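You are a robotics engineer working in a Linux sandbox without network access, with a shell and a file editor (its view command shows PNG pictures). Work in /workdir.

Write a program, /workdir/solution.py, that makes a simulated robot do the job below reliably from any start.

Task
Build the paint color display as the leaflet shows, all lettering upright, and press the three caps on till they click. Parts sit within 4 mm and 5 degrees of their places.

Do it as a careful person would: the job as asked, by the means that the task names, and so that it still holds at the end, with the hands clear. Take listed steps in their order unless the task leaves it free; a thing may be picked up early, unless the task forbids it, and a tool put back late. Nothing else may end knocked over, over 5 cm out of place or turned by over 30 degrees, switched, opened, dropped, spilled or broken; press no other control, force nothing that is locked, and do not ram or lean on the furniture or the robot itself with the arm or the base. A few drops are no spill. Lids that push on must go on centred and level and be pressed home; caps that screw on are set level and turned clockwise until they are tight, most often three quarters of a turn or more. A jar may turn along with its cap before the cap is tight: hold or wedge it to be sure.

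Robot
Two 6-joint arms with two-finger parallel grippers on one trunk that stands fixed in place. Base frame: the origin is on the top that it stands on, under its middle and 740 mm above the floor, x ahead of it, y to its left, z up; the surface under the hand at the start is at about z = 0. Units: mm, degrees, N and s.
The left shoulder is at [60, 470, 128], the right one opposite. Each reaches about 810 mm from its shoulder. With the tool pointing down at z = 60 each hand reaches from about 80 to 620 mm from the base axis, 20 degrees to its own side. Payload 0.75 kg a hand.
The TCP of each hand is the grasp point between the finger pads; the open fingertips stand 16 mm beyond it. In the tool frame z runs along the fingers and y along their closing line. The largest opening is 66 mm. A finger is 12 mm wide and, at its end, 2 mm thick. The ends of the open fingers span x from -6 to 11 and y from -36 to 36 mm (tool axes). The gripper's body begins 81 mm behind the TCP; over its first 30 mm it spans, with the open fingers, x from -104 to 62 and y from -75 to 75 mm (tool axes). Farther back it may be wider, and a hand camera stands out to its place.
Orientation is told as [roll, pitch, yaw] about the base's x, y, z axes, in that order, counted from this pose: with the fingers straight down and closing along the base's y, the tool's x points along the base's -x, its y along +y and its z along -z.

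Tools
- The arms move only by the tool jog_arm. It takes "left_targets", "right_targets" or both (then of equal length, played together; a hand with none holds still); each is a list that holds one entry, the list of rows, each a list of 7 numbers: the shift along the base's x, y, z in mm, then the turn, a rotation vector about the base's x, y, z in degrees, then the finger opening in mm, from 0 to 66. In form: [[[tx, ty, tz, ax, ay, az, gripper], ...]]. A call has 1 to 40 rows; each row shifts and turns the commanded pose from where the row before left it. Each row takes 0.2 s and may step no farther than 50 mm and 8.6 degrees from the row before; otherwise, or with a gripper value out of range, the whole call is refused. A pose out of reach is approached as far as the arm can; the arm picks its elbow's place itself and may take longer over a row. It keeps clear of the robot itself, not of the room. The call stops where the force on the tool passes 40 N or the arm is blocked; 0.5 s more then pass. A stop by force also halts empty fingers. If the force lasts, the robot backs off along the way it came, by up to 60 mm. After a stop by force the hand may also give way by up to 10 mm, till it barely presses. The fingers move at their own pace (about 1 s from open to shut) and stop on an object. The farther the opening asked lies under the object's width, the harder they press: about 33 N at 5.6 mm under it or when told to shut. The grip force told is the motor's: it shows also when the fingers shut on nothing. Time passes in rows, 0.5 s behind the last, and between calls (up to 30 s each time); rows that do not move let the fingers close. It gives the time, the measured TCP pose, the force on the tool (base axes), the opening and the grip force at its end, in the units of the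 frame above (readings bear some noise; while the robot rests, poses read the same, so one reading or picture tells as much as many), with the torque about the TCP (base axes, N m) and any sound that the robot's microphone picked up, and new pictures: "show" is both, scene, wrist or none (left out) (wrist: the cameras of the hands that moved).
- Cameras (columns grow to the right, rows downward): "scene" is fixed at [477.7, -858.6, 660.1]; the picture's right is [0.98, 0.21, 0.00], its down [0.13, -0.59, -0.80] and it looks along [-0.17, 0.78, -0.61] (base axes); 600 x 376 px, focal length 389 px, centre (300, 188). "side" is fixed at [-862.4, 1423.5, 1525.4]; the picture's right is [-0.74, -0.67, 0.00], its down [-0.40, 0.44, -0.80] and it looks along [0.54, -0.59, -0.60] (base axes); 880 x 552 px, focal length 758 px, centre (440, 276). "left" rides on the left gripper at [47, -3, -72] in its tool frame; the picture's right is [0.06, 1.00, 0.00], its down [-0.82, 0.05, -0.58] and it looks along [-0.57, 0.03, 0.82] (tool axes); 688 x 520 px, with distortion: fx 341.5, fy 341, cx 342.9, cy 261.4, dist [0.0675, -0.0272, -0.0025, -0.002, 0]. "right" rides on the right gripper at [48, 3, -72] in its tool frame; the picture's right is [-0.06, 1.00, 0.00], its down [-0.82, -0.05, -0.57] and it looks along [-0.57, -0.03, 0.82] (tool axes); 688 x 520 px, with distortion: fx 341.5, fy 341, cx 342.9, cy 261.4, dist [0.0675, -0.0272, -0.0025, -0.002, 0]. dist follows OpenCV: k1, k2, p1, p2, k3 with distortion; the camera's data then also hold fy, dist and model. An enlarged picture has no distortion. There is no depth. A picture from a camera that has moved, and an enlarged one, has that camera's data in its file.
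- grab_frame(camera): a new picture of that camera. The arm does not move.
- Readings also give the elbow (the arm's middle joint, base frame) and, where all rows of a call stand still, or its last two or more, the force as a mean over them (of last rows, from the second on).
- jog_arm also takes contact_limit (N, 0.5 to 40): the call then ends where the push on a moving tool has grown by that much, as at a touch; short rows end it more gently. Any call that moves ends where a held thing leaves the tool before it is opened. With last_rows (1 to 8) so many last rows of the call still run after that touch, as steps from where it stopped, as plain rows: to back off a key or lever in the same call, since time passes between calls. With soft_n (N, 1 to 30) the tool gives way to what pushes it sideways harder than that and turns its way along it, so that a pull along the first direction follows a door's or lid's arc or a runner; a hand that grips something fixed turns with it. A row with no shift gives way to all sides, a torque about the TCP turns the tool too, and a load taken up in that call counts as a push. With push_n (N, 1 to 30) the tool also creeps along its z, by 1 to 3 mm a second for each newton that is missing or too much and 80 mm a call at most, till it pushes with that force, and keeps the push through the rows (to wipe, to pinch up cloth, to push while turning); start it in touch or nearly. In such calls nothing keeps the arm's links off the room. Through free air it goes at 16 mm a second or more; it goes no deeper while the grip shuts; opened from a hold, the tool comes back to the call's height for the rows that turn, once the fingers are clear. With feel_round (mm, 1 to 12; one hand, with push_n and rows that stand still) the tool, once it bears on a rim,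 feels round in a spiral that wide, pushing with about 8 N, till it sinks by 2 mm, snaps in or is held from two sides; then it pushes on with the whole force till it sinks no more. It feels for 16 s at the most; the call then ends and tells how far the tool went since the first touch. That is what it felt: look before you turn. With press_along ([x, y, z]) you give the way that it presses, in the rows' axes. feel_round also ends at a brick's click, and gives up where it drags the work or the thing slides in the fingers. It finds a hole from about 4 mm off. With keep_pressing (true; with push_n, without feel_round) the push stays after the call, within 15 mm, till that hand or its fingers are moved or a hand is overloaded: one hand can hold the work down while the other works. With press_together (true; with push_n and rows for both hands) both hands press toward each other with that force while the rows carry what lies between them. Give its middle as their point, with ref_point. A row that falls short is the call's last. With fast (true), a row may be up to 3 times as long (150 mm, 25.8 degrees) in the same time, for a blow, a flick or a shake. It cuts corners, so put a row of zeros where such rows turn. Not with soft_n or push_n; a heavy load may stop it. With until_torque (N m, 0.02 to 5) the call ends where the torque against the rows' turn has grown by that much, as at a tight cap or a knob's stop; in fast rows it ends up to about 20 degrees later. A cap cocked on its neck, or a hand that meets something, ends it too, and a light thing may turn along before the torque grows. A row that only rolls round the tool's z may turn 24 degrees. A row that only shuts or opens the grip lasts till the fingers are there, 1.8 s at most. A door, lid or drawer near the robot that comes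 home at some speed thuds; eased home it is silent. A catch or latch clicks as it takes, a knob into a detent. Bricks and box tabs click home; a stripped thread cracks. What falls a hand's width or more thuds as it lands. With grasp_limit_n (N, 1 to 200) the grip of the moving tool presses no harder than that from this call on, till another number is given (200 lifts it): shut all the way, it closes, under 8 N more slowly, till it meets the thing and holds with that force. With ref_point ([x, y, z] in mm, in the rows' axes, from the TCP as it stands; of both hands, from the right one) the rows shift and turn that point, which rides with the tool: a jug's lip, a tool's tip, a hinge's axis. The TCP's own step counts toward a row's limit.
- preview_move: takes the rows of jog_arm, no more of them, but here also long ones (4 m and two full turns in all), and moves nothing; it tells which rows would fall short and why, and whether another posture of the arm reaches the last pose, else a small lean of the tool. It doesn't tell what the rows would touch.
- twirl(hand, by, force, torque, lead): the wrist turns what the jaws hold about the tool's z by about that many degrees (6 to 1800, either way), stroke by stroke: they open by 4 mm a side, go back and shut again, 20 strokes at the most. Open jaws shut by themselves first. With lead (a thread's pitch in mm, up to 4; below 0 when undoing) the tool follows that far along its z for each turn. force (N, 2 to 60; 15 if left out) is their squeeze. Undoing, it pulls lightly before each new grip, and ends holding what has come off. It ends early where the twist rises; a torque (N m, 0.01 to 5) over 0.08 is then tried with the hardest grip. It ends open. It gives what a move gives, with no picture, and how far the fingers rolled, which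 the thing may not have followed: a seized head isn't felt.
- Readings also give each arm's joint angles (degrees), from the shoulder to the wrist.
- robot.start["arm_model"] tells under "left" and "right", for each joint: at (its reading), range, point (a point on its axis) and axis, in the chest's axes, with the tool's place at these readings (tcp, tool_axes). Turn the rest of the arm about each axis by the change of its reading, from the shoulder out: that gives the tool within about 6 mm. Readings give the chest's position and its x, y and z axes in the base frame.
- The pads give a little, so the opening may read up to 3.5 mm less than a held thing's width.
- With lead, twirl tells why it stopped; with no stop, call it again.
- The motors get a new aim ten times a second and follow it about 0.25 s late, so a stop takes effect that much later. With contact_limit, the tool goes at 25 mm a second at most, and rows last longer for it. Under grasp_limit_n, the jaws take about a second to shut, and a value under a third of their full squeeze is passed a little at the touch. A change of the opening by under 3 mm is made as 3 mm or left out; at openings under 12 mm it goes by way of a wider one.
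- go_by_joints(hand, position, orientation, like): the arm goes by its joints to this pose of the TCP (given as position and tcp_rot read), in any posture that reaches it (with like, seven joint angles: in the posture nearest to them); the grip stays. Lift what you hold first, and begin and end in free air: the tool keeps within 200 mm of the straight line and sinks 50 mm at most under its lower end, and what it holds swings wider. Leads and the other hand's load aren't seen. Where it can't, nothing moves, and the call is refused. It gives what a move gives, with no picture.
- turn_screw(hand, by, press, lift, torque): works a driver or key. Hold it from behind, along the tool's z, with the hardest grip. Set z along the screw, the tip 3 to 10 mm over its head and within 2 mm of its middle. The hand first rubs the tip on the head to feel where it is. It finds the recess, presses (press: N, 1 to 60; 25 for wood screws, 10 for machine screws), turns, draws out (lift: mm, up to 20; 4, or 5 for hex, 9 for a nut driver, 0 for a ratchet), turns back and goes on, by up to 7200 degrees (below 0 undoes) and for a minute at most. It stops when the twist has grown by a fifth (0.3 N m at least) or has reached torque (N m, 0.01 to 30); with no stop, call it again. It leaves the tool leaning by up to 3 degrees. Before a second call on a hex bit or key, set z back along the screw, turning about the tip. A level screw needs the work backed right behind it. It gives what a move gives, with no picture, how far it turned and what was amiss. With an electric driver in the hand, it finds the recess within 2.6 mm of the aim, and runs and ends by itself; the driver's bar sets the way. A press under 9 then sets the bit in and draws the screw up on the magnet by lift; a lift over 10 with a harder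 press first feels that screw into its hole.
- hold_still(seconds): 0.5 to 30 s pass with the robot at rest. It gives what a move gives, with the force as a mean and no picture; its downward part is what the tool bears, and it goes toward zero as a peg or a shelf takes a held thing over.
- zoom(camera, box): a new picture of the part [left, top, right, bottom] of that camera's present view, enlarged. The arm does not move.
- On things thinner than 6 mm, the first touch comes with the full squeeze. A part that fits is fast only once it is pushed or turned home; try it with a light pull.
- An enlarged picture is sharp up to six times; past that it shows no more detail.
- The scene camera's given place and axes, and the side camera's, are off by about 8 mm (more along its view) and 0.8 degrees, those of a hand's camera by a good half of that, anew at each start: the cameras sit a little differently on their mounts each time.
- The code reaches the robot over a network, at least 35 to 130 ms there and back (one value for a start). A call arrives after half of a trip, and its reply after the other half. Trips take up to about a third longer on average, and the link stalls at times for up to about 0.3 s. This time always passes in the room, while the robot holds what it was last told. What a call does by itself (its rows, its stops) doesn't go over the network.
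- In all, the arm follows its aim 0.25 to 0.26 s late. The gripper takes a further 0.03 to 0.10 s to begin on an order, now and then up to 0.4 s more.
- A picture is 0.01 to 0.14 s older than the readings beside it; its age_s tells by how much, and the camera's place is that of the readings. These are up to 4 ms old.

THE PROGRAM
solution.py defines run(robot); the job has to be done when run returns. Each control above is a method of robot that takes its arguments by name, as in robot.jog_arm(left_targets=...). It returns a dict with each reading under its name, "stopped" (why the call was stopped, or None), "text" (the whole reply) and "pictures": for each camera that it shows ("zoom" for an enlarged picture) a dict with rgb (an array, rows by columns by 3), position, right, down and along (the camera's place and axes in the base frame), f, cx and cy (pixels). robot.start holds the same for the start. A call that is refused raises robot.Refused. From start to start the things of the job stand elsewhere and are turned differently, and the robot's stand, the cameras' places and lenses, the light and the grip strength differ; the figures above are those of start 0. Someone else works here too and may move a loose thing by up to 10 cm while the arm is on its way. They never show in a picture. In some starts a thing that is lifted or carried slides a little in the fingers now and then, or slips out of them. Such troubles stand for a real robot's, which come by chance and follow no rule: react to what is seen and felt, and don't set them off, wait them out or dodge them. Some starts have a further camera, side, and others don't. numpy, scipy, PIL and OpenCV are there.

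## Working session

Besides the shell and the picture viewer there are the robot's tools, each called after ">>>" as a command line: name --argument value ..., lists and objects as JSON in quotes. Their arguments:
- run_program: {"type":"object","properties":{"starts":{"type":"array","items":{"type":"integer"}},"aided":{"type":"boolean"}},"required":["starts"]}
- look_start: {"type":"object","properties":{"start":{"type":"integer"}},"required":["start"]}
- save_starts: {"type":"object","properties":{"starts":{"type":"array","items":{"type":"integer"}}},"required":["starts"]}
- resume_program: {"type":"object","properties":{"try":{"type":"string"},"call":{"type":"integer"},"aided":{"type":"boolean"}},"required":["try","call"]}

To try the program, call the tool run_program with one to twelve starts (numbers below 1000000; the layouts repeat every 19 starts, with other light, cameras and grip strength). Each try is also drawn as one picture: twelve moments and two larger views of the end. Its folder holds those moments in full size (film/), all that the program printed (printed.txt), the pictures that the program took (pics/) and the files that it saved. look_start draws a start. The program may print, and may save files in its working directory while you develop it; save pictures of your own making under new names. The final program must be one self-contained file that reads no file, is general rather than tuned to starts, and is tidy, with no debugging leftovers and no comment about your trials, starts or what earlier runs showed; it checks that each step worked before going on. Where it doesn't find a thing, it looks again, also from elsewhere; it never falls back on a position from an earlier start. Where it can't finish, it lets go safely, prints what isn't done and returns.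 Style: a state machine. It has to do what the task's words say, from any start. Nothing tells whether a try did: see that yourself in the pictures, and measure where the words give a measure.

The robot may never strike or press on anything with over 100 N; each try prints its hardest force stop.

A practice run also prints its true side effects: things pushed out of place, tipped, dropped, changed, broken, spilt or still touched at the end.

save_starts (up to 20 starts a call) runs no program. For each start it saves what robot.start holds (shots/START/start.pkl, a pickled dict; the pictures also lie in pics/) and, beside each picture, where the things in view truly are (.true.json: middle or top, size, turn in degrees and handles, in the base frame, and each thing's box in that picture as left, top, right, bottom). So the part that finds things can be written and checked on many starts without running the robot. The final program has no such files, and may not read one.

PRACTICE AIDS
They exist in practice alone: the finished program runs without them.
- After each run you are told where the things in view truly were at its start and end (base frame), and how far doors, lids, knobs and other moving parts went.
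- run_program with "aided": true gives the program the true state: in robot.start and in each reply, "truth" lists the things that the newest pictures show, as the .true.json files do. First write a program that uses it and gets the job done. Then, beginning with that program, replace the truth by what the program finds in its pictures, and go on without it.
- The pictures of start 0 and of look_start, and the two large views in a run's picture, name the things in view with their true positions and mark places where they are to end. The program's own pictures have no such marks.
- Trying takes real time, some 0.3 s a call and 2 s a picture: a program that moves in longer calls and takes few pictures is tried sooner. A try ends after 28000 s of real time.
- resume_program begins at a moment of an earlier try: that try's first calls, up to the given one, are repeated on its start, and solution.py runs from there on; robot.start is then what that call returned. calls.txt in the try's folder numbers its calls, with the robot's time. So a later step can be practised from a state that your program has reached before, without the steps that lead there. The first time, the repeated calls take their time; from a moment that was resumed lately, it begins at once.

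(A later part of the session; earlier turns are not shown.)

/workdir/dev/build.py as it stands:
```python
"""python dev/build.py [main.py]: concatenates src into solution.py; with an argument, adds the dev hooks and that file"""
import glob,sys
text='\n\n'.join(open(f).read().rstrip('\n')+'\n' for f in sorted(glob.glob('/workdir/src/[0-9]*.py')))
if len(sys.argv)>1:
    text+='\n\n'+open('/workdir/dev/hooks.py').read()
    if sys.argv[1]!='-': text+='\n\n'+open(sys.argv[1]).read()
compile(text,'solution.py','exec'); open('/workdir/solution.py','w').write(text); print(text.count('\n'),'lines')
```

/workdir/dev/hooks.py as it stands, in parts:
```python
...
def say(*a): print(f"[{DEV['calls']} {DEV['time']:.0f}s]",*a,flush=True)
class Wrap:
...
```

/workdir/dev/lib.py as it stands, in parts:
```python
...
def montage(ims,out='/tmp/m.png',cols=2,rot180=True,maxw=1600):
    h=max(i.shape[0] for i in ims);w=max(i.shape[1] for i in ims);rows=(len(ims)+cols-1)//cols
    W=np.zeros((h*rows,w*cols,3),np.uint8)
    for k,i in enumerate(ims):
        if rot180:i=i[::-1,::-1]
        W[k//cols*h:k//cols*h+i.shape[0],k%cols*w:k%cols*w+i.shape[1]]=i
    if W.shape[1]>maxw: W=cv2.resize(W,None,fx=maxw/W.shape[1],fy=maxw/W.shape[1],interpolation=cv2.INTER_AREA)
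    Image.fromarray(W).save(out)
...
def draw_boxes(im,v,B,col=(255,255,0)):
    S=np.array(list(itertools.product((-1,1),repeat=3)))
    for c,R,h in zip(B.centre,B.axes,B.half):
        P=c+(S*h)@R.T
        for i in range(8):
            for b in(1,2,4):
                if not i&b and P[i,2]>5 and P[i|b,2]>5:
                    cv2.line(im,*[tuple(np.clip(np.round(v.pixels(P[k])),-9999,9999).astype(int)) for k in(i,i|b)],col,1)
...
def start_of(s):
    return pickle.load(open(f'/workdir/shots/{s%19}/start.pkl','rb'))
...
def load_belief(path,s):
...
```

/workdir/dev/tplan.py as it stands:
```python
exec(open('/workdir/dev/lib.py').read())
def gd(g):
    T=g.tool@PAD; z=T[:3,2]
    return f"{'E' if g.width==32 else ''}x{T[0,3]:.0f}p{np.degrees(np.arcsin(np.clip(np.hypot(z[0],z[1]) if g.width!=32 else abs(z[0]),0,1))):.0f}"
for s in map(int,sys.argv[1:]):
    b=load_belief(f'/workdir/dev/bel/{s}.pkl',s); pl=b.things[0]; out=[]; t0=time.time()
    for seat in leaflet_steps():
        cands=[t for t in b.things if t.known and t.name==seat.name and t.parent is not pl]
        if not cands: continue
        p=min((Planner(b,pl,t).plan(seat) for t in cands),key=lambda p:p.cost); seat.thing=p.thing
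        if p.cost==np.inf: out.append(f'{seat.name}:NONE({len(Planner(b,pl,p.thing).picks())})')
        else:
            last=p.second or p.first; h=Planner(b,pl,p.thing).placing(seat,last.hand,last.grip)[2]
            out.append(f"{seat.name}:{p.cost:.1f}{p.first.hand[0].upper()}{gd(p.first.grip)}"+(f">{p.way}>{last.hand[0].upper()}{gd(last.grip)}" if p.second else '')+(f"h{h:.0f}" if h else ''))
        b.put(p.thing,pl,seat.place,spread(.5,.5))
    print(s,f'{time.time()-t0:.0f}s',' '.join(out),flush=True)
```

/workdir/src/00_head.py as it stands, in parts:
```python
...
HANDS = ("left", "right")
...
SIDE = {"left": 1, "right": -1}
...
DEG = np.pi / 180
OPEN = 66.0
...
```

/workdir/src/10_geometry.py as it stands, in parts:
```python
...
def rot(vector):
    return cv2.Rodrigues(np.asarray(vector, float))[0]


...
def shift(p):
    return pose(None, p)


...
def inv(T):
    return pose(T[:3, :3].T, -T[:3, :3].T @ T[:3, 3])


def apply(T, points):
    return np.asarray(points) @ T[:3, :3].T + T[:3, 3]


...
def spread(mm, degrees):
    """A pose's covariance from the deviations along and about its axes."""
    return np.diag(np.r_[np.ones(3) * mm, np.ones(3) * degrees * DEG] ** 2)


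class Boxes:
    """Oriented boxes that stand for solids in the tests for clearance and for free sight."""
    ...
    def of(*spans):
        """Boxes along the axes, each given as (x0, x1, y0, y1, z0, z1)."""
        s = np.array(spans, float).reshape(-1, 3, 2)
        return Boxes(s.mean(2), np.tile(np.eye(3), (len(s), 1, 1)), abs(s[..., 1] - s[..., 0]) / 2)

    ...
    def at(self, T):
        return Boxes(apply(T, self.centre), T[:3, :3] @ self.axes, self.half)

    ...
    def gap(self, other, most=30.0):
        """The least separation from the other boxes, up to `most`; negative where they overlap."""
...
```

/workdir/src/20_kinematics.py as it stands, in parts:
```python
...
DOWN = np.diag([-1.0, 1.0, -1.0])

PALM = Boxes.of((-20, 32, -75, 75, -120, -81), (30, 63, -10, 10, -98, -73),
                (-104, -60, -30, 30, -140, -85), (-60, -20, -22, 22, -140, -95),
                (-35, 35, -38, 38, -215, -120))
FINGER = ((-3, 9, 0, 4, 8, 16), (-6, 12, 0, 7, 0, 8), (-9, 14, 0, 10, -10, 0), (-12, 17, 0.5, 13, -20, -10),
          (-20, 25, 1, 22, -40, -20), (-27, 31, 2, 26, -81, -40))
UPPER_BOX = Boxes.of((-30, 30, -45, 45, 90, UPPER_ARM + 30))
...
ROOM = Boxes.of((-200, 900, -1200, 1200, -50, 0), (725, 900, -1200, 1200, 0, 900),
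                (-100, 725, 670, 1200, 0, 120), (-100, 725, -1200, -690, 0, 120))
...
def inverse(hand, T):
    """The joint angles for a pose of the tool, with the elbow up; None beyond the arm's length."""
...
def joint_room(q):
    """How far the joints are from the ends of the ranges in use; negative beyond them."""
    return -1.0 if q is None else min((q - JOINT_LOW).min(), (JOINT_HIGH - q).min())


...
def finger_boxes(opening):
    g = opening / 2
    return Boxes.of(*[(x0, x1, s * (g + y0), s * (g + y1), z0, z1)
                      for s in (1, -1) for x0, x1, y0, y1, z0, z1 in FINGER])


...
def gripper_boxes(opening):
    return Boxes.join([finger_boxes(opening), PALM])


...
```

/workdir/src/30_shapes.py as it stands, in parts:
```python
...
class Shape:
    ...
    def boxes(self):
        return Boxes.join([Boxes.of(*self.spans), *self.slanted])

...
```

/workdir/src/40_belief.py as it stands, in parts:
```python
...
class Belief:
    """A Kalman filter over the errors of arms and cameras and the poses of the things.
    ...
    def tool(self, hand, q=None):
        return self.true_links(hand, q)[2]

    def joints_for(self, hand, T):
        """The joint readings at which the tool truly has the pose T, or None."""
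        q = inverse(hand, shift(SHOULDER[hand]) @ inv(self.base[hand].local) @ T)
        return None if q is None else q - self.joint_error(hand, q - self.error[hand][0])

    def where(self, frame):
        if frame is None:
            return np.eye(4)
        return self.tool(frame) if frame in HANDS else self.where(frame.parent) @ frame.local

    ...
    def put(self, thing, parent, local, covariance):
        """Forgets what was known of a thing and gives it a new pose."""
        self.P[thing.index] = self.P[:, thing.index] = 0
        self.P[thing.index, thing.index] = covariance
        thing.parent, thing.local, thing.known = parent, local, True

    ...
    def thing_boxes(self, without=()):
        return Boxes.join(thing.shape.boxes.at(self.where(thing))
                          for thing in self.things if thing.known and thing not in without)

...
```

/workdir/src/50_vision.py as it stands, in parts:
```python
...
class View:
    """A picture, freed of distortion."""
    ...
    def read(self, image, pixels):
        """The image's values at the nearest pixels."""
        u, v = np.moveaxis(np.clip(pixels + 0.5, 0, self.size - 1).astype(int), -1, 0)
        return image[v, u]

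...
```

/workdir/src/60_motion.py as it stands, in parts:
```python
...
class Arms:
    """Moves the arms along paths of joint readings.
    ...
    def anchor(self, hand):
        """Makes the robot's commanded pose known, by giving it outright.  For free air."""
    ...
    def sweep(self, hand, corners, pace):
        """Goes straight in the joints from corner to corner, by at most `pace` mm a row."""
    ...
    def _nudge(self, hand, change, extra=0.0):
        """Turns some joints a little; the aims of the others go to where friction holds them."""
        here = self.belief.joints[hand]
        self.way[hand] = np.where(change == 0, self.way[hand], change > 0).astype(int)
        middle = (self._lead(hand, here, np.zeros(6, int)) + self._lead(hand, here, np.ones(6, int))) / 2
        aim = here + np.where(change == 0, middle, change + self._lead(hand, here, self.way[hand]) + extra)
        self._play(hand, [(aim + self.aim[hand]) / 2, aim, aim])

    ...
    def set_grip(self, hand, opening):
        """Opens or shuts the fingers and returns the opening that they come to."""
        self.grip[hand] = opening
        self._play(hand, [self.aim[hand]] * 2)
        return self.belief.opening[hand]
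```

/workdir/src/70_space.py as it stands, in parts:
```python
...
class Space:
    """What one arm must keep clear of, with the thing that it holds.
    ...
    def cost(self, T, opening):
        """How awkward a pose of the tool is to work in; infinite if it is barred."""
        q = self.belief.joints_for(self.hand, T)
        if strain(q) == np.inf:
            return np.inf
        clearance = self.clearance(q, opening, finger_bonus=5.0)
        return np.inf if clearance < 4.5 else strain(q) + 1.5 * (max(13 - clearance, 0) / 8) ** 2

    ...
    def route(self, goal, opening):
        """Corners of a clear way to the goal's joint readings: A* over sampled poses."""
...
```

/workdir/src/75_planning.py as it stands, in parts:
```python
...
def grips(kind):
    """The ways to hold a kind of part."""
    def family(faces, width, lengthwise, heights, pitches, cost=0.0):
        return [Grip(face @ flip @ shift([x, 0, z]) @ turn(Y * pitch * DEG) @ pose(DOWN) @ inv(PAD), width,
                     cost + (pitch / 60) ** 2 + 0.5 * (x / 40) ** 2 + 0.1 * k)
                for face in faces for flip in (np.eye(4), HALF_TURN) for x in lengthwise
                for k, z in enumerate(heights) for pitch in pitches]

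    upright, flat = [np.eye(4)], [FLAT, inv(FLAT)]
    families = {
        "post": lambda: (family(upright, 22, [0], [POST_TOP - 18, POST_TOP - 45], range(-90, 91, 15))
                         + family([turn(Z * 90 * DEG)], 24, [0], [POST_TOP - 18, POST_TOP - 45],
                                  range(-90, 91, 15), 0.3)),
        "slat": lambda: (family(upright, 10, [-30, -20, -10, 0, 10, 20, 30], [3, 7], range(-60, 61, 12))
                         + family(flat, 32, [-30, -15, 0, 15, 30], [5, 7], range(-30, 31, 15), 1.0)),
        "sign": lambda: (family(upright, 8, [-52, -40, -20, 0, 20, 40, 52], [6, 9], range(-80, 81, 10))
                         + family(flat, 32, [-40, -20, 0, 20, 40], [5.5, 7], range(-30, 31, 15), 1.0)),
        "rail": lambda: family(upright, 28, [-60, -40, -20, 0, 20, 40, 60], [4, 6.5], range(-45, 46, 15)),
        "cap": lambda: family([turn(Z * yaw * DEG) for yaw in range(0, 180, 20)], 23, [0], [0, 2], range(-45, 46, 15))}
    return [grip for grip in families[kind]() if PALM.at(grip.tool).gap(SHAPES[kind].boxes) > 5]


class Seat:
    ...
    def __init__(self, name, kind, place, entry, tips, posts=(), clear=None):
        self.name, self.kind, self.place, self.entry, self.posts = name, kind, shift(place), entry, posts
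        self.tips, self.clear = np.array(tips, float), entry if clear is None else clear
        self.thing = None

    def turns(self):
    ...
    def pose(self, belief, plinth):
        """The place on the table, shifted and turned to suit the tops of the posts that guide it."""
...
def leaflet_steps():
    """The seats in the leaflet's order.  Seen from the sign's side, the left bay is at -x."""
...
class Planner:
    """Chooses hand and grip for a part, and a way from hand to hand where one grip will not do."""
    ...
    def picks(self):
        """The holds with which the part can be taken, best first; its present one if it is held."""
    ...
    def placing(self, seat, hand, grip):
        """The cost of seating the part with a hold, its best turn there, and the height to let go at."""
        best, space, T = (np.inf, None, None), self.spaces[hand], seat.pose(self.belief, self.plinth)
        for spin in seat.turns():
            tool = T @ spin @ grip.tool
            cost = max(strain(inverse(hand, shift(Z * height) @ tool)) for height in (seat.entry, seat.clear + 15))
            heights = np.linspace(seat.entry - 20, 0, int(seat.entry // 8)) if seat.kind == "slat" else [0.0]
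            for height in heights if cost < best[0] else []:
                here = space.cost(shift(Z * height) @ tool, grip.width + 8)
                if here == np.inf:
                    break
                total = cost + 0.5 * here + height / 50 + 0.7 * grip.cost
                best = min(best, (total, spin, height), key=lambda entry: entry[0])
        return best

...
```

```bash
cd /workdir; cat > /tmp/a.py <<'E'
exec(open('/workdir/dev/tplan.py').read().split('for s in map')[0])
s=0; b=load_belief(f'/workdir/dev/bel/{s}.pkl',s); pl=b.things[0]; seats=leaflet_steps()
for seat in seats[:-1]:
    c=[t for t in b.things if t.name==seat.name and t.parent is not pl]; seat.thing=c[0]; b.put(c[0],pl,seat.place,spread(.5,.5))
sign=b.things[8]; seat=seats[-1]; P=Planner(b,pl,sign)
disp=b.thing_boxes([t for t in b.things if t.parent is not pl and t is not pl])
for g in grips('sign'):
    T=seat.pose(b,pl)@g.tool; f=finger_boxes(16.).at(T); p=PALM.at(T)
    r=(f.gap(disp),p.gap(disp),p.gap(ROOM))
    if min(r[0]+5,r[1],r[2])>-2 and (g.tool@PAD)[0,3]>0:
        print(gd(g),'z',round((g.tool@PAD)[2,3]),'camup' if T[2,0]>0 else 'camdown',np.round(r,1),[None if (q:=inverse(h,T)) is None else np.degrees(q).round().tolist() for h in HANDS])
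E
python /tmp/a.py
```

```text
x52p60 z 6 camup [1.  2.3 0.3] [None, [29.0, 27.0, 110.0, 81.0, 56.0, 51.0]]
x52p60 z 9 camup [1.  2.3 3.3] [None, [29.0, 27.0, 110.0, 80.0, 56.0, 51.0]]
x52p70 z 6 camdown [ 0.4  2.  16.9] [None, [27.0, 31.0, 111.0, 90.0, 64.0, -139.0]]
x52p60 z 6 camdown [ 1.  2. 30.] [None, [29.0, 27.0, 109.0, 80.0, 56.0, -128.0]]
x52p80 z 9 camdown [-4.7  1.9  3.6] [None, [25.0, 36.0, 111.0, 98.0, 73.0, -146.0]]
x52p70 z 9 camdown [ 1.   2.  19.9] [None, [27.0, 31.0, 111.0, 90.0, 64.0, -138.0]]
x52p60 z 9 camdown [ 1.  2. 30.] [None, [29.0, 27.0, 109.0, 80.0, 56.0, -128.0]]
```

```bash
cd /workdir; cat > /tmp/main2.py <<'E'
def run(robot):
    robot=Wrap(robot); b=Belief(robot.start); a=Arms(robot,b); out=[]
    def go(h,T,more=()): a.sweep(h,Space(b,h,more=more).route(b.joints_for(h,T),OPEN),45); a._nudge(h,np.zeros(6))
    for h in HANDS: a.anchor(h)
    for h in sorted(HANDS,key=lambda h:-abs(b.tool(h)[1,3])): go(h,pose(DOWN,[250,430*SIDE[h],300]))
    R=rot(X*90*DEG)@DOWN   # right tool looks along +y
    R=rot(Z*90*DEG)@rot(Y*-70*DEG)@DOWN@rot(Z*np.pi)
    for flip in (0,np.pi):
        T=pose(rot(Z*75*DEG)@rot(Y*-80*DEG)@DOWN@rot(Z*flip),[330,-90,330])
        if joint_room(b.joints_for('right',T))>0: break
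    go('right',T); cam=b.where(b.camera['right']); say(cam)
    c=apply(T,[12*(1),0,230])
    for yaw,op in((-105,16),(-105,66),(-15,16),(75-360,16),(-60,16)):
        L=pose(rot(Z*yaw*DEG)@DOWN,c-[0,0,100])
        if joint_room(b.joints_for('left',L))<0: say('skip',yaw); continue
        go('left',L); a.set_grip('left',op)
        p=robot.grab_frame(camera='right')['pictures']['right']
        out.append((p,inv(b.where(b.camera['right']))@b.tool('left'),b.opening['left']))
    pickle.dump(out,open('g.pkl','wb')); print(' '*2500)
E
python dev/build.py /tmp/main2.py
```

```text
1579 lines
```

>>> run_program --starts '[4]' --aided true

```text
start 4: the program ran to its end; ended at 58 s after 28 calls; force stops 0; side effects: none; picture: runs/016_start4/film.png
truly, at the start (base frame, mm): display plinth middle [355.0, -30.0, 17.0], turned -90.0 degrees; title sign middle [344.0, -451.0, 16.0], turned 81.0 degrees; top rail middle [466.0, -84.0, 6.0], turned 91.0 degrees; grooved post middle [302.0, -229.0, 93.0], turned -70.0 degrees; grooved post middle [325.0, -291.0, 93.0], turned -70.0 degrees; grooved post middle [347.0, -353.0, 93.0], turned -70.0 degrees; red sample slat middle [533.0, 313.0, 16.0], turned -14.0 degrees; orange sample slat middle [325.0, 443.0, 16.0], turned -177.0 degrees; yellow sample slat middle [483.0, 199.0, 16.0], turned -66.0 degrees; white sample slat middle [233.0, 65.0, 16.0], turned 11.0 degrees; black sample slat middle [467.0, 95.0, 16.0], turned -50.0 degrees; blue sample slat middle [195.0, 260.0, 16.0], turned -95.0 degrees; green sample slat middle [80.0, 294.0, 16.0], turned -125.0 degrees; pink sample slat middle [176.0, 149.0, 16.0], turned -90.0 degrees; china post cap middle [207.0, -63.0, 12.0],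 turned 117.0 degrees; china post cap middle [543.0, -406.0, 12.0], turned -114.0 degrees
truly, at the end (base frame, mm): display plinth middle [355.0, -30.0, 17.0], turned -90.0 degrees; title sign middle [344.0, -451.0, 16.0], turned 81.0 degrees; top rail middle [466.0, -84.0, 6.0], turned 91.0 degrees; grooved post middle [302.0, -229.0, 93.0], turned -70.0 degrees; grooved post middle [325.0, -291.0, 93.0], turned -70.0 degrees; grooved post middle [347.0, -353.0, 93.0], turned -70.0 degrees; red sample slat middle [533.0, 313.0, 16.0], turned -14.0 degrees; orange sample slat middle [325.0, 443.0, 16.0], turned -177.0 degrees; yellow sample slat middle [483.0, 199.0, 16.0], turned -66.0 degrees; white sample slat middle [233.0, 65.0, 16.0], turned 11.0 degrees; black sample slat middle [467.0, 95.0, 16.0], turned -50.0 degrees; blue sample slat middle [195.0, 260.0, 16.0], turned -95.0 degrees; green sample slat middle [80.0, 294.0, 16.0], turned -125.0 degrees; pink sample slat middle [176.0, 149.0, 16.0], turned -90.0 degrees; china post cap middle [207.0, -63.0, 12.0], turned 117.0 degrees; china post cap middle [543.0, -406.0, 12.0], turned -114.0 degrees
```

```bash
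cd /workdir; cat runs/016_start4/printed.txt | cut -c1-200; cat > /tmp/a.py <<'E'
exec(open('/workdir/dev/lib.py').read())
ims=[]
for p,T,op in pickle.load(open('/workdir/runs/016_start4/g.pkl','rb')):
    v=View('right',p); im=np.clip((v.rgb/255.)**.5*290,0,255).astype(np.uint8); ims.append(im); print(T[:3,3],op)
montage(ims[:4],rot180=False)
E
python /tmp/a.py
```

```text
[8 21s] [[  -0.96   -0.06    0.27  306.71]
 [   0.27   -0.42    0.87 -166.19]
 [   0.06    0.91    0.42  293.7 ]
 [   0.      0.      0.      1.  ]]
                                                                                                                                                                                                        
[  -3.77 -234.01  228.42] 15.9
[  -3.93 -233.68  228.16] 66.0
[  -4.73 -231.31  229.23] 16.4
[  -5.37 -231.87  227.86] 16.4
[  -5.27 -234.89  228.14] 16.4
```

View /tmp/m.png

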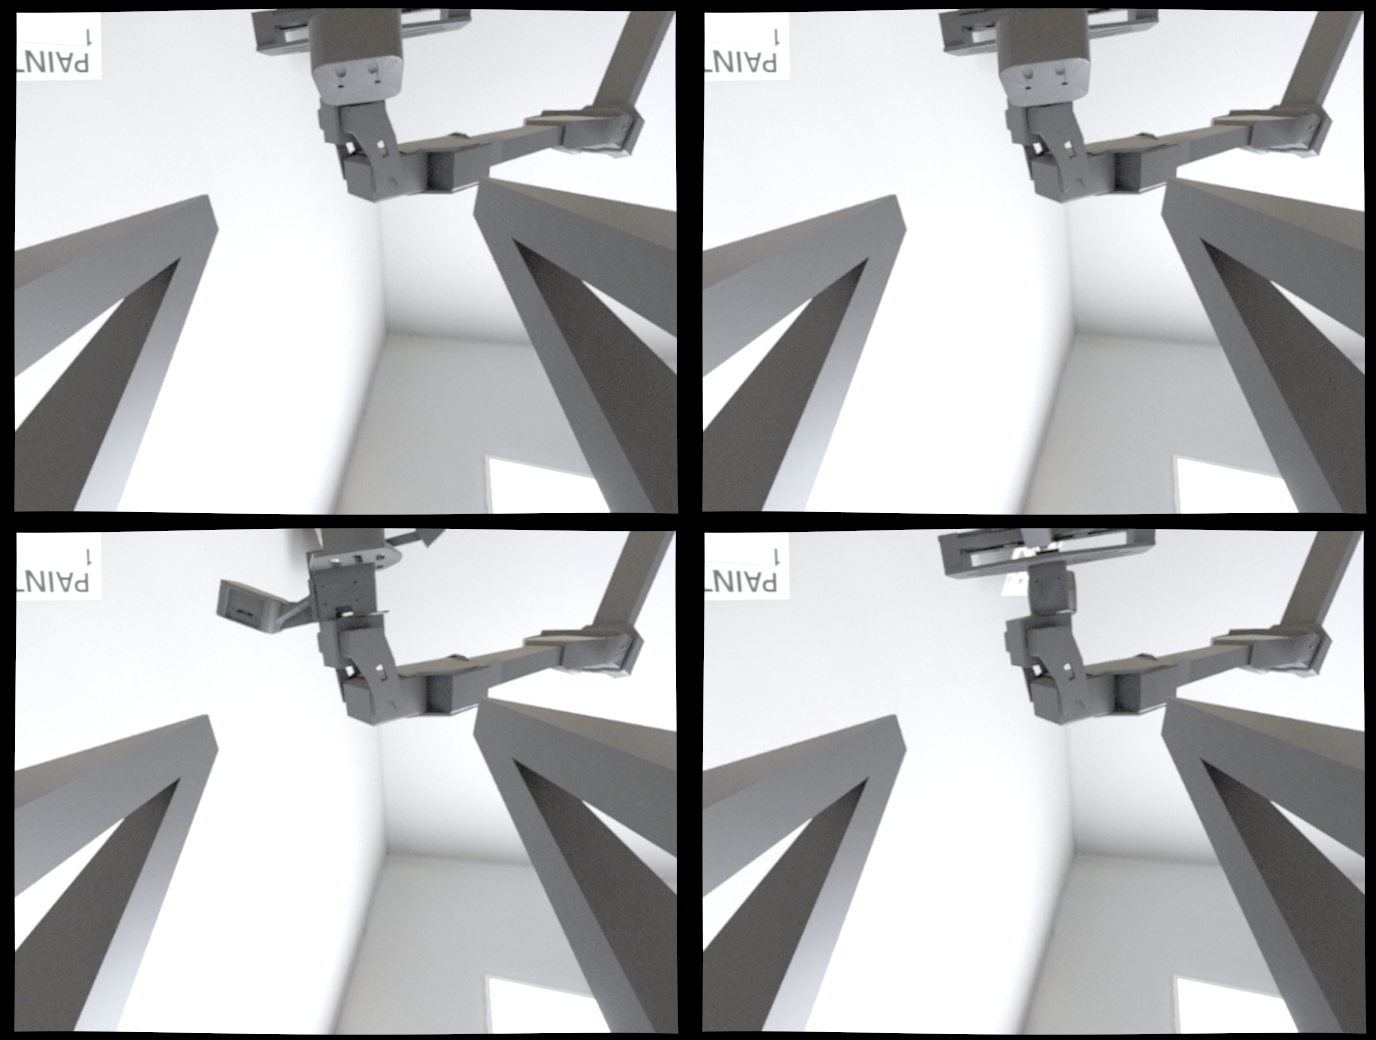

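```bash
cd /workdir; python - <<'E'
s=open('/tmp/main2.py').read()
s=s.replace("for flip in (0,np.pi):","for flip in (np.pi,0):").replace("rot(Y*-80*DEG)@DOWN@rot(Z*flip),[330,-90,330]","rot(Y*-55*DEG)@DOWN@rot(Z*flip),[330,-110,270]")
s=s.replace("c=apply(T,[12*(1),0,230])","c=apply(cam,[0,-15,270])").replace("c-[0,0,100]","c-[0,0,60]").replace("(-105,16),(-105,66),(-15,16),(75-360,16),(-60,16)","(-105,10),(-15,10),(75,10),(165,10),(-60,10),(30,10)")
open('/tmp/main2.py','w').write(s)
E
cat > /tmp/a.py <<'E'
exec(open('/workdir/dev/lib.py').read())
b=Belief(start_of(4))
for p in(-55,-125):
  for flip in (np.pi,0):
    T=pose(rot(Z*75*DEG)@rot(Y*p*DEG)@DOWN@rot(Z*flip),[330,-110,270]); cam=T@b.mount['right']; q=inverse('right',T)
    print(p,flip,np.degrees(q),cam[:3,2],apply(cam,[0,-15,270]))
E
python /tmp/a.py
```

```text
-55 3.141592653589793 [ 41.57  -9.62 109.08  44.86  39.77 121.85] [ 0.05  0.34 -0.94] [343.09 -36.42 101.46]
-55 0 [ 41.57  -9.62 109.08  44.86  39.77 -58.15] [0.29 0.96 0.  ] [383.77  65.92 257.67]
-125 3.141592653589793 [ 41.57  14.92 130.65 153.07  94.97  18.22] [ 0.22  0.97 -0.  ] [371.4   69.23 282.33]
-125 0 [  41.57   14.92  130.65  153.07   94.97 -161.78] [0.12 0.32 0.94] [355.46 -39.73 438.54]
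```

```bash
cd /workdir; sed -i 's/for flip in (np.pi,0):/for flip in (0,):/; s/\[330,-110,270\]/[330,-110,295]/' /tmp/main2.py; python dev/build.py /tmp/main2.py
```

```text
1579 lines
```

>>> run_program --starts '[4]' --aided true

```text
start 4: the program ran to its end; ended at 69 s after 33 calls; force stops 0; side effects: none; picture: runs/017_start4/film.png
truly, at the start (base frame, mm): display plinth middle [355.0, -30.0, 17.0], turned -90.0 degrees; title sign middle [344.0, -451.0, 16.0], turned 81.0 degrees; top rail middle [466.0, -84.0, 6.0], turned 91.0 degrees; grooved post middle [302.0, -229.0, 93.0], turned -70.0 degrees; grooved post middle [325.0, -291.0, 93.0], turned -70.0 degrees; grooved post middle [347.0, -353.0, 93.0], turned -70.0 degrees; red sample slat middle [533.0, 313.0, 16.0], turned -14.0 degrees; orange sample slat middle [325.0, 443.0, 16.0], turned -177.0 degrees; yellow sample slat middle [483.0, 199.0, 16.0], turned -66.0 degrees; white sample slat middle [233.0, 65.0, 16.0], turned 11.0 degrees; black sample slat middle [467.0, 95.0, 16.0], turned -50.0 degrees; blue sample slat middle [195.0, 260.0, 16.0], turned -95.0 degrees; green sample slat middle [80.0, 294.0, 16.0], turned -125.0 degrees; pink sample slat middle [176.0, 149.0, 16.0], turned -90.0 degrees; china post cap middle [207.0, -63.0, 12.0], turned 117.0 degrees; china post cap middle [543.0, -406.0, 12.0], turned -114.0 degrees
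truly, at the end (base frame, mm): display plinth middle [355.0, -30.0, 17.0], turned -90.0 degrees; title sign middle [344.0, -451.0, 16.0], turned 81.0 degrees; top rail middle [466.0, -84.0, 6.0], turned 91.0 degrees; grooved post middle [302.0, -229.0, 93.0], turned -70.0 degrees; grooved post middle [325.0, -291.0, 93.0], turned -70.0 degrees; grooved post middle [347.0, -353.0, 93.0], turned -70.0 degrees; red sample slat middle [533.0, 313.0, 16.0], turned -14.0 degrees; orange sample slat middle [325.0, 443.0, 16.0], turned -177.0 degrees; yellow sample slat middle [483.0, 199.0, 16.0], turned -66.0 degrees; white sample slat middle [233.0, 65.0, 16.0], turned 11.0 degrees; black sample slat middle [467.0, 95.0, 16.0], turned -50.0 degrees; blue sample slat middle [195.0, 260.0, 16.0], turned -95.0 degrees; green sample slat middle [80.0, 294.0, 16.0], turned -125.0 degrees; pink sample slat middle [176.0, 149.0, 16.0], turned -90.0 degrees; china post cap middle [207.0, -63.0, 12.0], turned 117.0 degrees; china post cap middle [543.0, -406.0, 12.0], turned -114.0 degrees
```

```bash
cd /workdir; cat runs/017_start4/printed.txt | cut -c1-200; cat > /tmp/a.py <<'E'
exec(open('/workdir/dev/lib.py').read())
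ims=[]
for p,T,op in pickle.load(open('/workdir/runs/017_start4/g.pkl','rb')):
    v=View('right',p); im=np.clip((v.rgb/255.)**.5*290,0,255).astype(np.uint8); print(T[:3,3],op)
    im=cv2.resize(im[110:400,200:490],None,fx=2,fy=2,interpolation=cv2.INTER_CUBIC); v.f*=2; v.centre=(v.centre-[200,110]+.5)*2-.5
    draw_boxes(im,v,gripper_boxes(op).at(T),(255,0,0)); ims.append(im)
montage(ims[:6],cols=3)
E
python /tmp/a.py
```

```text
[8 19s] [[  -0.95    0.05    0.29  305.53]
 [   0.29   -0.01    0.96 -192.82]
 [   0.05    1.     -0.    295.72]
 [   0.      0.      0.      1.  ]]
                                                                                                                                                                                                        
[ -0.56 -75.3  272.18] 9.6
[ -2.9  -72.6  272.04] 9.6
[ -3.44 -74.74 271.04] 9.6
[ -4.15 -71.7  270.61] 9.6
[ -4.75 -73.96 268.69] 9.6
[ -3.64 -71.19 271.19] 9.6
```

View /tmp/m.png

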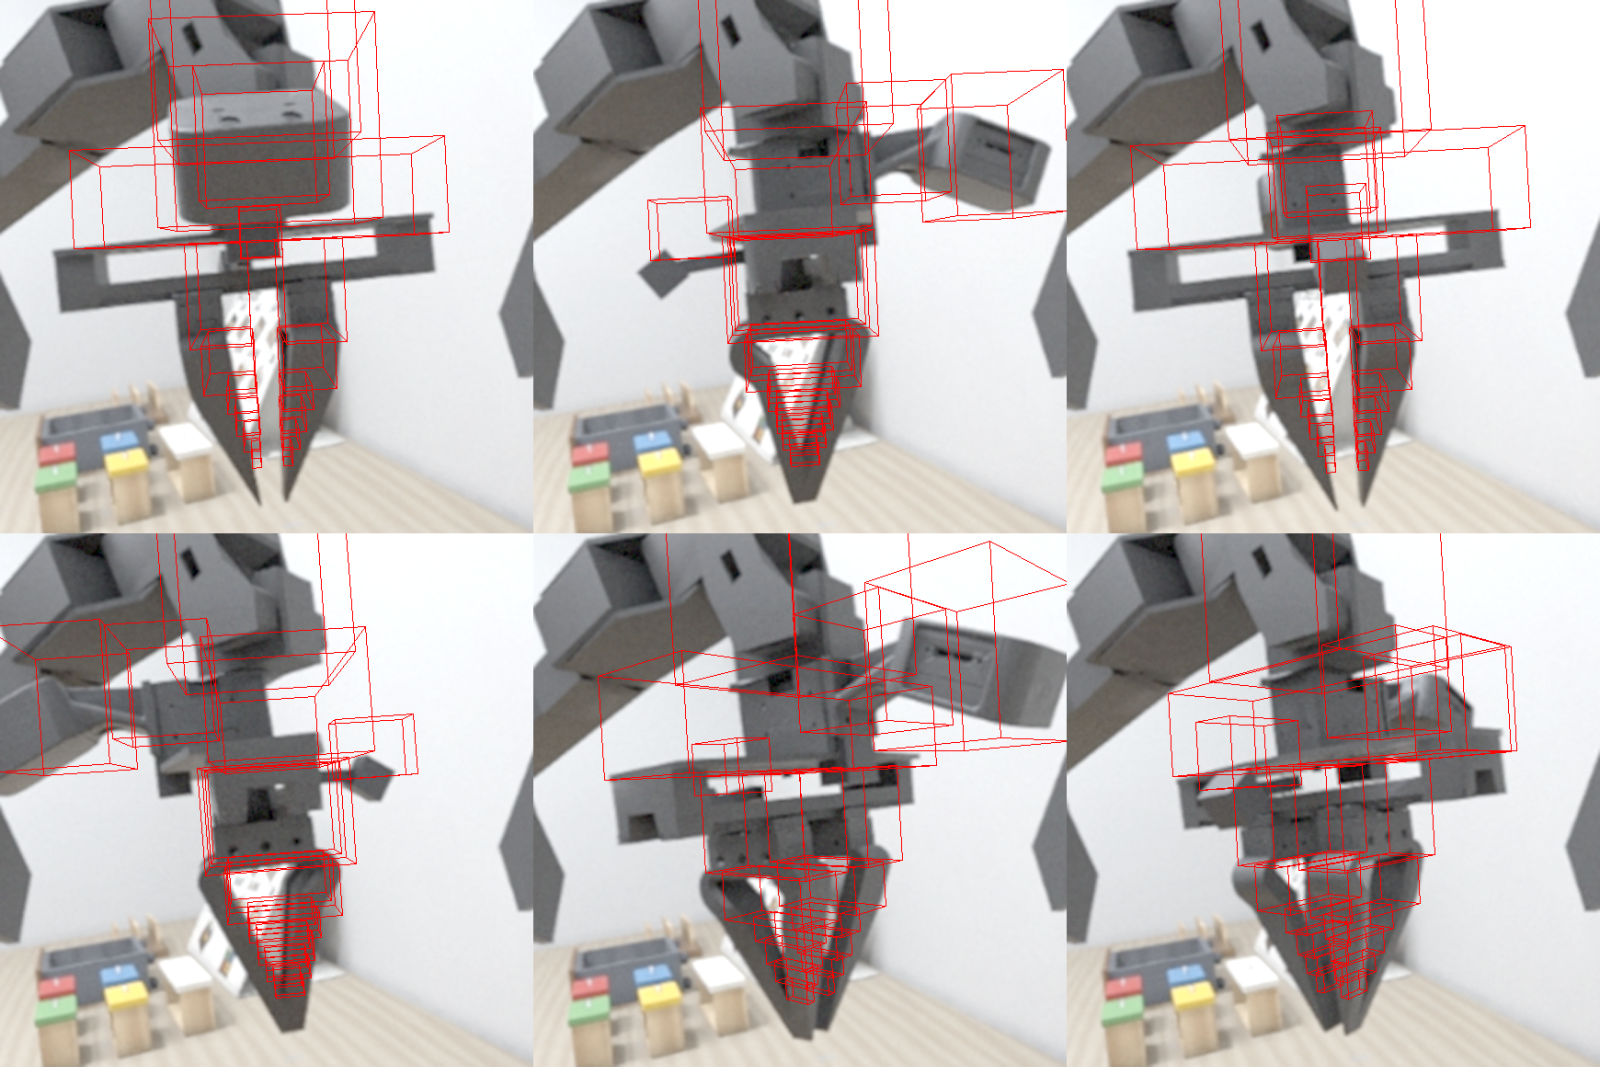

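```bash
cd /workdir; cat >> dev/lib.py <<'E'
E
cat > dev/ed.py <<'E'
def sub(p,a,b):
    p=p if p.startswith('/') else __import__('glob').glob(f'/workdir/src/{p}*')[0]
    s=open(p).read(); assert s.count(a)==1,(p,a,s.count(a)); open(p,'w').write(s.replace(a,b))
E
python - <<'E'
exec(open('/workdir/dev/ed.py').read())
sub('20','''PALM = Boxes.of((-20, 32, -75, 75, -120, -81), (30, 63, -10, 10, -98, -73),
                (-104, -60, -30, 30, -140, -85), (-60, -20, -22, 22, -140, -95),
                (-35, 35, -38, 38, -215, -120))''','''PALM = Boxes.of((-19, 24, -75, 75, -106, -81), (24, 32, -75, 75, -106, -98), (24, 63, -9, 9, -96, -72),
                (-104, 24, -26, 26, -150, -106), (-45, -19, -24, 24, -106, -90), (-35, 35, -38, 38, -215, -140))''')
sub('20','(-27, 31, 2, 26, -81, -40))','(-26, 30, 2, 27, -58, -40), (-21, 26, 2, 27.5, -81, -58))')
sub('75','''(family(upright, 8, [-52, -40, -20, 0, 20, 40, 52], [6, 9], range(-80, 81, 10))''','''(family(upright, 8, [-40, -20, 0, 20, 40], [6], range(-45, 46, 15))
                         + family(upright, 8, [-55, -50], [7, 10], range(55, 76, 5), -1.0)
                         + family(upright, 8, [50, 55], [7, 10], range(-75, -54, 5), -1.0)''')
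sub('75','space.cost(shift(Z * height) @ tool, grip.width + 8)','space.cost(shift(Z * height) @ tool, grip.width + seat.play)')
sub('75','''        self.thing = None
''','''        self.play = 4.0 if kind == "sign" else 8.0    # how far the fingers open to let go
        self.thing = None
''')
E
python - <<'E'
exec(open('/workdir/dev/lib.py').read())
for g in grips('sign'):
    T=g.tool@PAD
    if abs(T[0,3])>45 and T[2,3]==7 and abs(T[0,2])>.95: print(T[:3,3],T[:3,2],g.cost)
E
```

```text
(no output)
```

```bash
cd /workdir; python - <<'E'
exec(open('/workdir/dev/ed.py').read())
sub('75','[-55, -50], [7, 10], range(55, 76, 5)','[50, 55], [7, 10], range(55, 76, 5)')
sub('75','[50, 55], [7, 10], range(-75, -54, 5)','[-50, -55], [7, 10], range(-75, -54, 5)')
E
(timeout 560 python dev/tplan.py 0 2 4 6 8 10 12 14 16 18 > /tmp/o1 & timeout 560 python dev/tplan.py 1 3 5 7 9 11 13 15 17 > /tmp/o2; wait); cat /tmp/o1 /tmp/o2 | sort -n | awk '{printf "%s %s ",$1,$2; for(i=3;i<=NF;i++){split($i,a,":"); if(a[2]+0>3 || a[2]~/NONE/ || a[1]=="sign") printf "%s ",$i}; print ""}'
```

```text
0 22s black:4.4Lx30p24>air>REx-15p0h37 sign:2.8Rx0p0>table>Rx-55p60 
1 19s black:3.2Lx0p0>table>Rx10p12h59 sign:2.8Rx0p0>table>Lx55p60 
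2 18s black:3.2Lx-10p24>table>Rx-10p12h59 sign:2.8Rx0p0>table>Lx55p60 
3 13s green:NONE(0) sign:1.6Rx-55p60 
4 15s sign:2.8Rx0p0>table>Rx-55p60 
5 25s sign:4.1REx0p15>air>Lx55p60 
6 22s sign:2.8Rx0p0>table>Lx55p60 
7 12s black:3.3Rx30p12>table>Rx-10p12h59 sign:2.7Rx55p60 
8 16s sign:2.0Rx-55p60 
9 13s black:3.1Lx-10p24h88 sign:3.1Rx0p15>table>Lx55p60 
10 23s sign:2.8Rx0p0>table>Lx55p60 
11 11s sign:1.6Rx-55p60 
12 22s yellow:4.4LEx30p0>air>Rx-10p24h33 sign:2.8Rx0p0>table>Lx55p60 
13 12s sign:3.3Rx0p15>table>Lx-55p60 
14 16s sign:2.2Rx55p60 
15 19s red:4.7LEx15p0>air>REx-15p15h37 sign:3.9Rx0p15>table>Rx-55p60 
16 18s sign:4.4LEx0p0>air>Rx-55p60 
17 10s sign:1.9Lx-55p60 
18 10s sign:1.6Rx-55p60 
```

```bash
cd /workdir; awk '/^start 3 /{f=1;next} /^start/{f=0} f' dev/truth.txt | grep -E "green|plinth"; cat > /tmp/a.py <<'E'
exec(open('/workdir/dev/tplan.py').read().split('for s in map')[0])
s=3; b=load_belief(f'/workdir/dev/bel/{s}.pkl',s); pl=b.things[0]
t=[t for t in b.things if t.name=='green'][0]; P=Planner(b,pl,t); print(len(P.picks()))
T=b.where(t)
for g in grips('slat')[:154:7]:
    tool=T@g.tool; q=b.joints_for('left',tool)
    if q is not None: print(gd(g),np.degrees(q).round(),[(o.name,round(gripper_boxes(24.).at(tool).gap(o.shape.boxes.at(b.where(o))))) for o in b.things if o.known and o is not t and gripper_boxes(24.).at(tool).gap(o.shape.boxes.at(b.where(o)))<8])
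E
python /tmp/a.py
```

```text
   display plinth         [364.0, -18.0, 17.0] [270.0, 100.0, 34.0] yaw -89.0 tilt 0 
   green sample slat      [634.0, 269.0, 16.0] [88.0, 10.0, 32.0] yaw 7.0 tilt 0 
0
x-30p60 [ -29.   35.  100.  101.   38. -125.] [('leaflet', -2), ('yellow', -3)]
x-30p24 [-23.  38.  73.  13.  53. -37.] [('leaflet', -4)]
x-20p36 [-24.  36.  82.  31.  40. -54.] [('leaflet', -4)]
x-10p48 [-26.  36.  89.  62.  32. -84.] [('leaflet', -5)]
x0p12 [-19.  53.  44.   3.  76. -26.] [('leaflet', -26)]
x0p60 [ -27.   38.   93.   97.   36. -118.] [('leaflet', -2)]
x10p24 [-20.  46.  60.  11.  58. -33.] [('leaflet', -23)]
x20p36 [-22.  42.  71.  26.  43. -47.] [('leaflet', -18)]
x30p48 [-23.  42.  79.  54.  33. -74.] [('leaflet', -17)]
```

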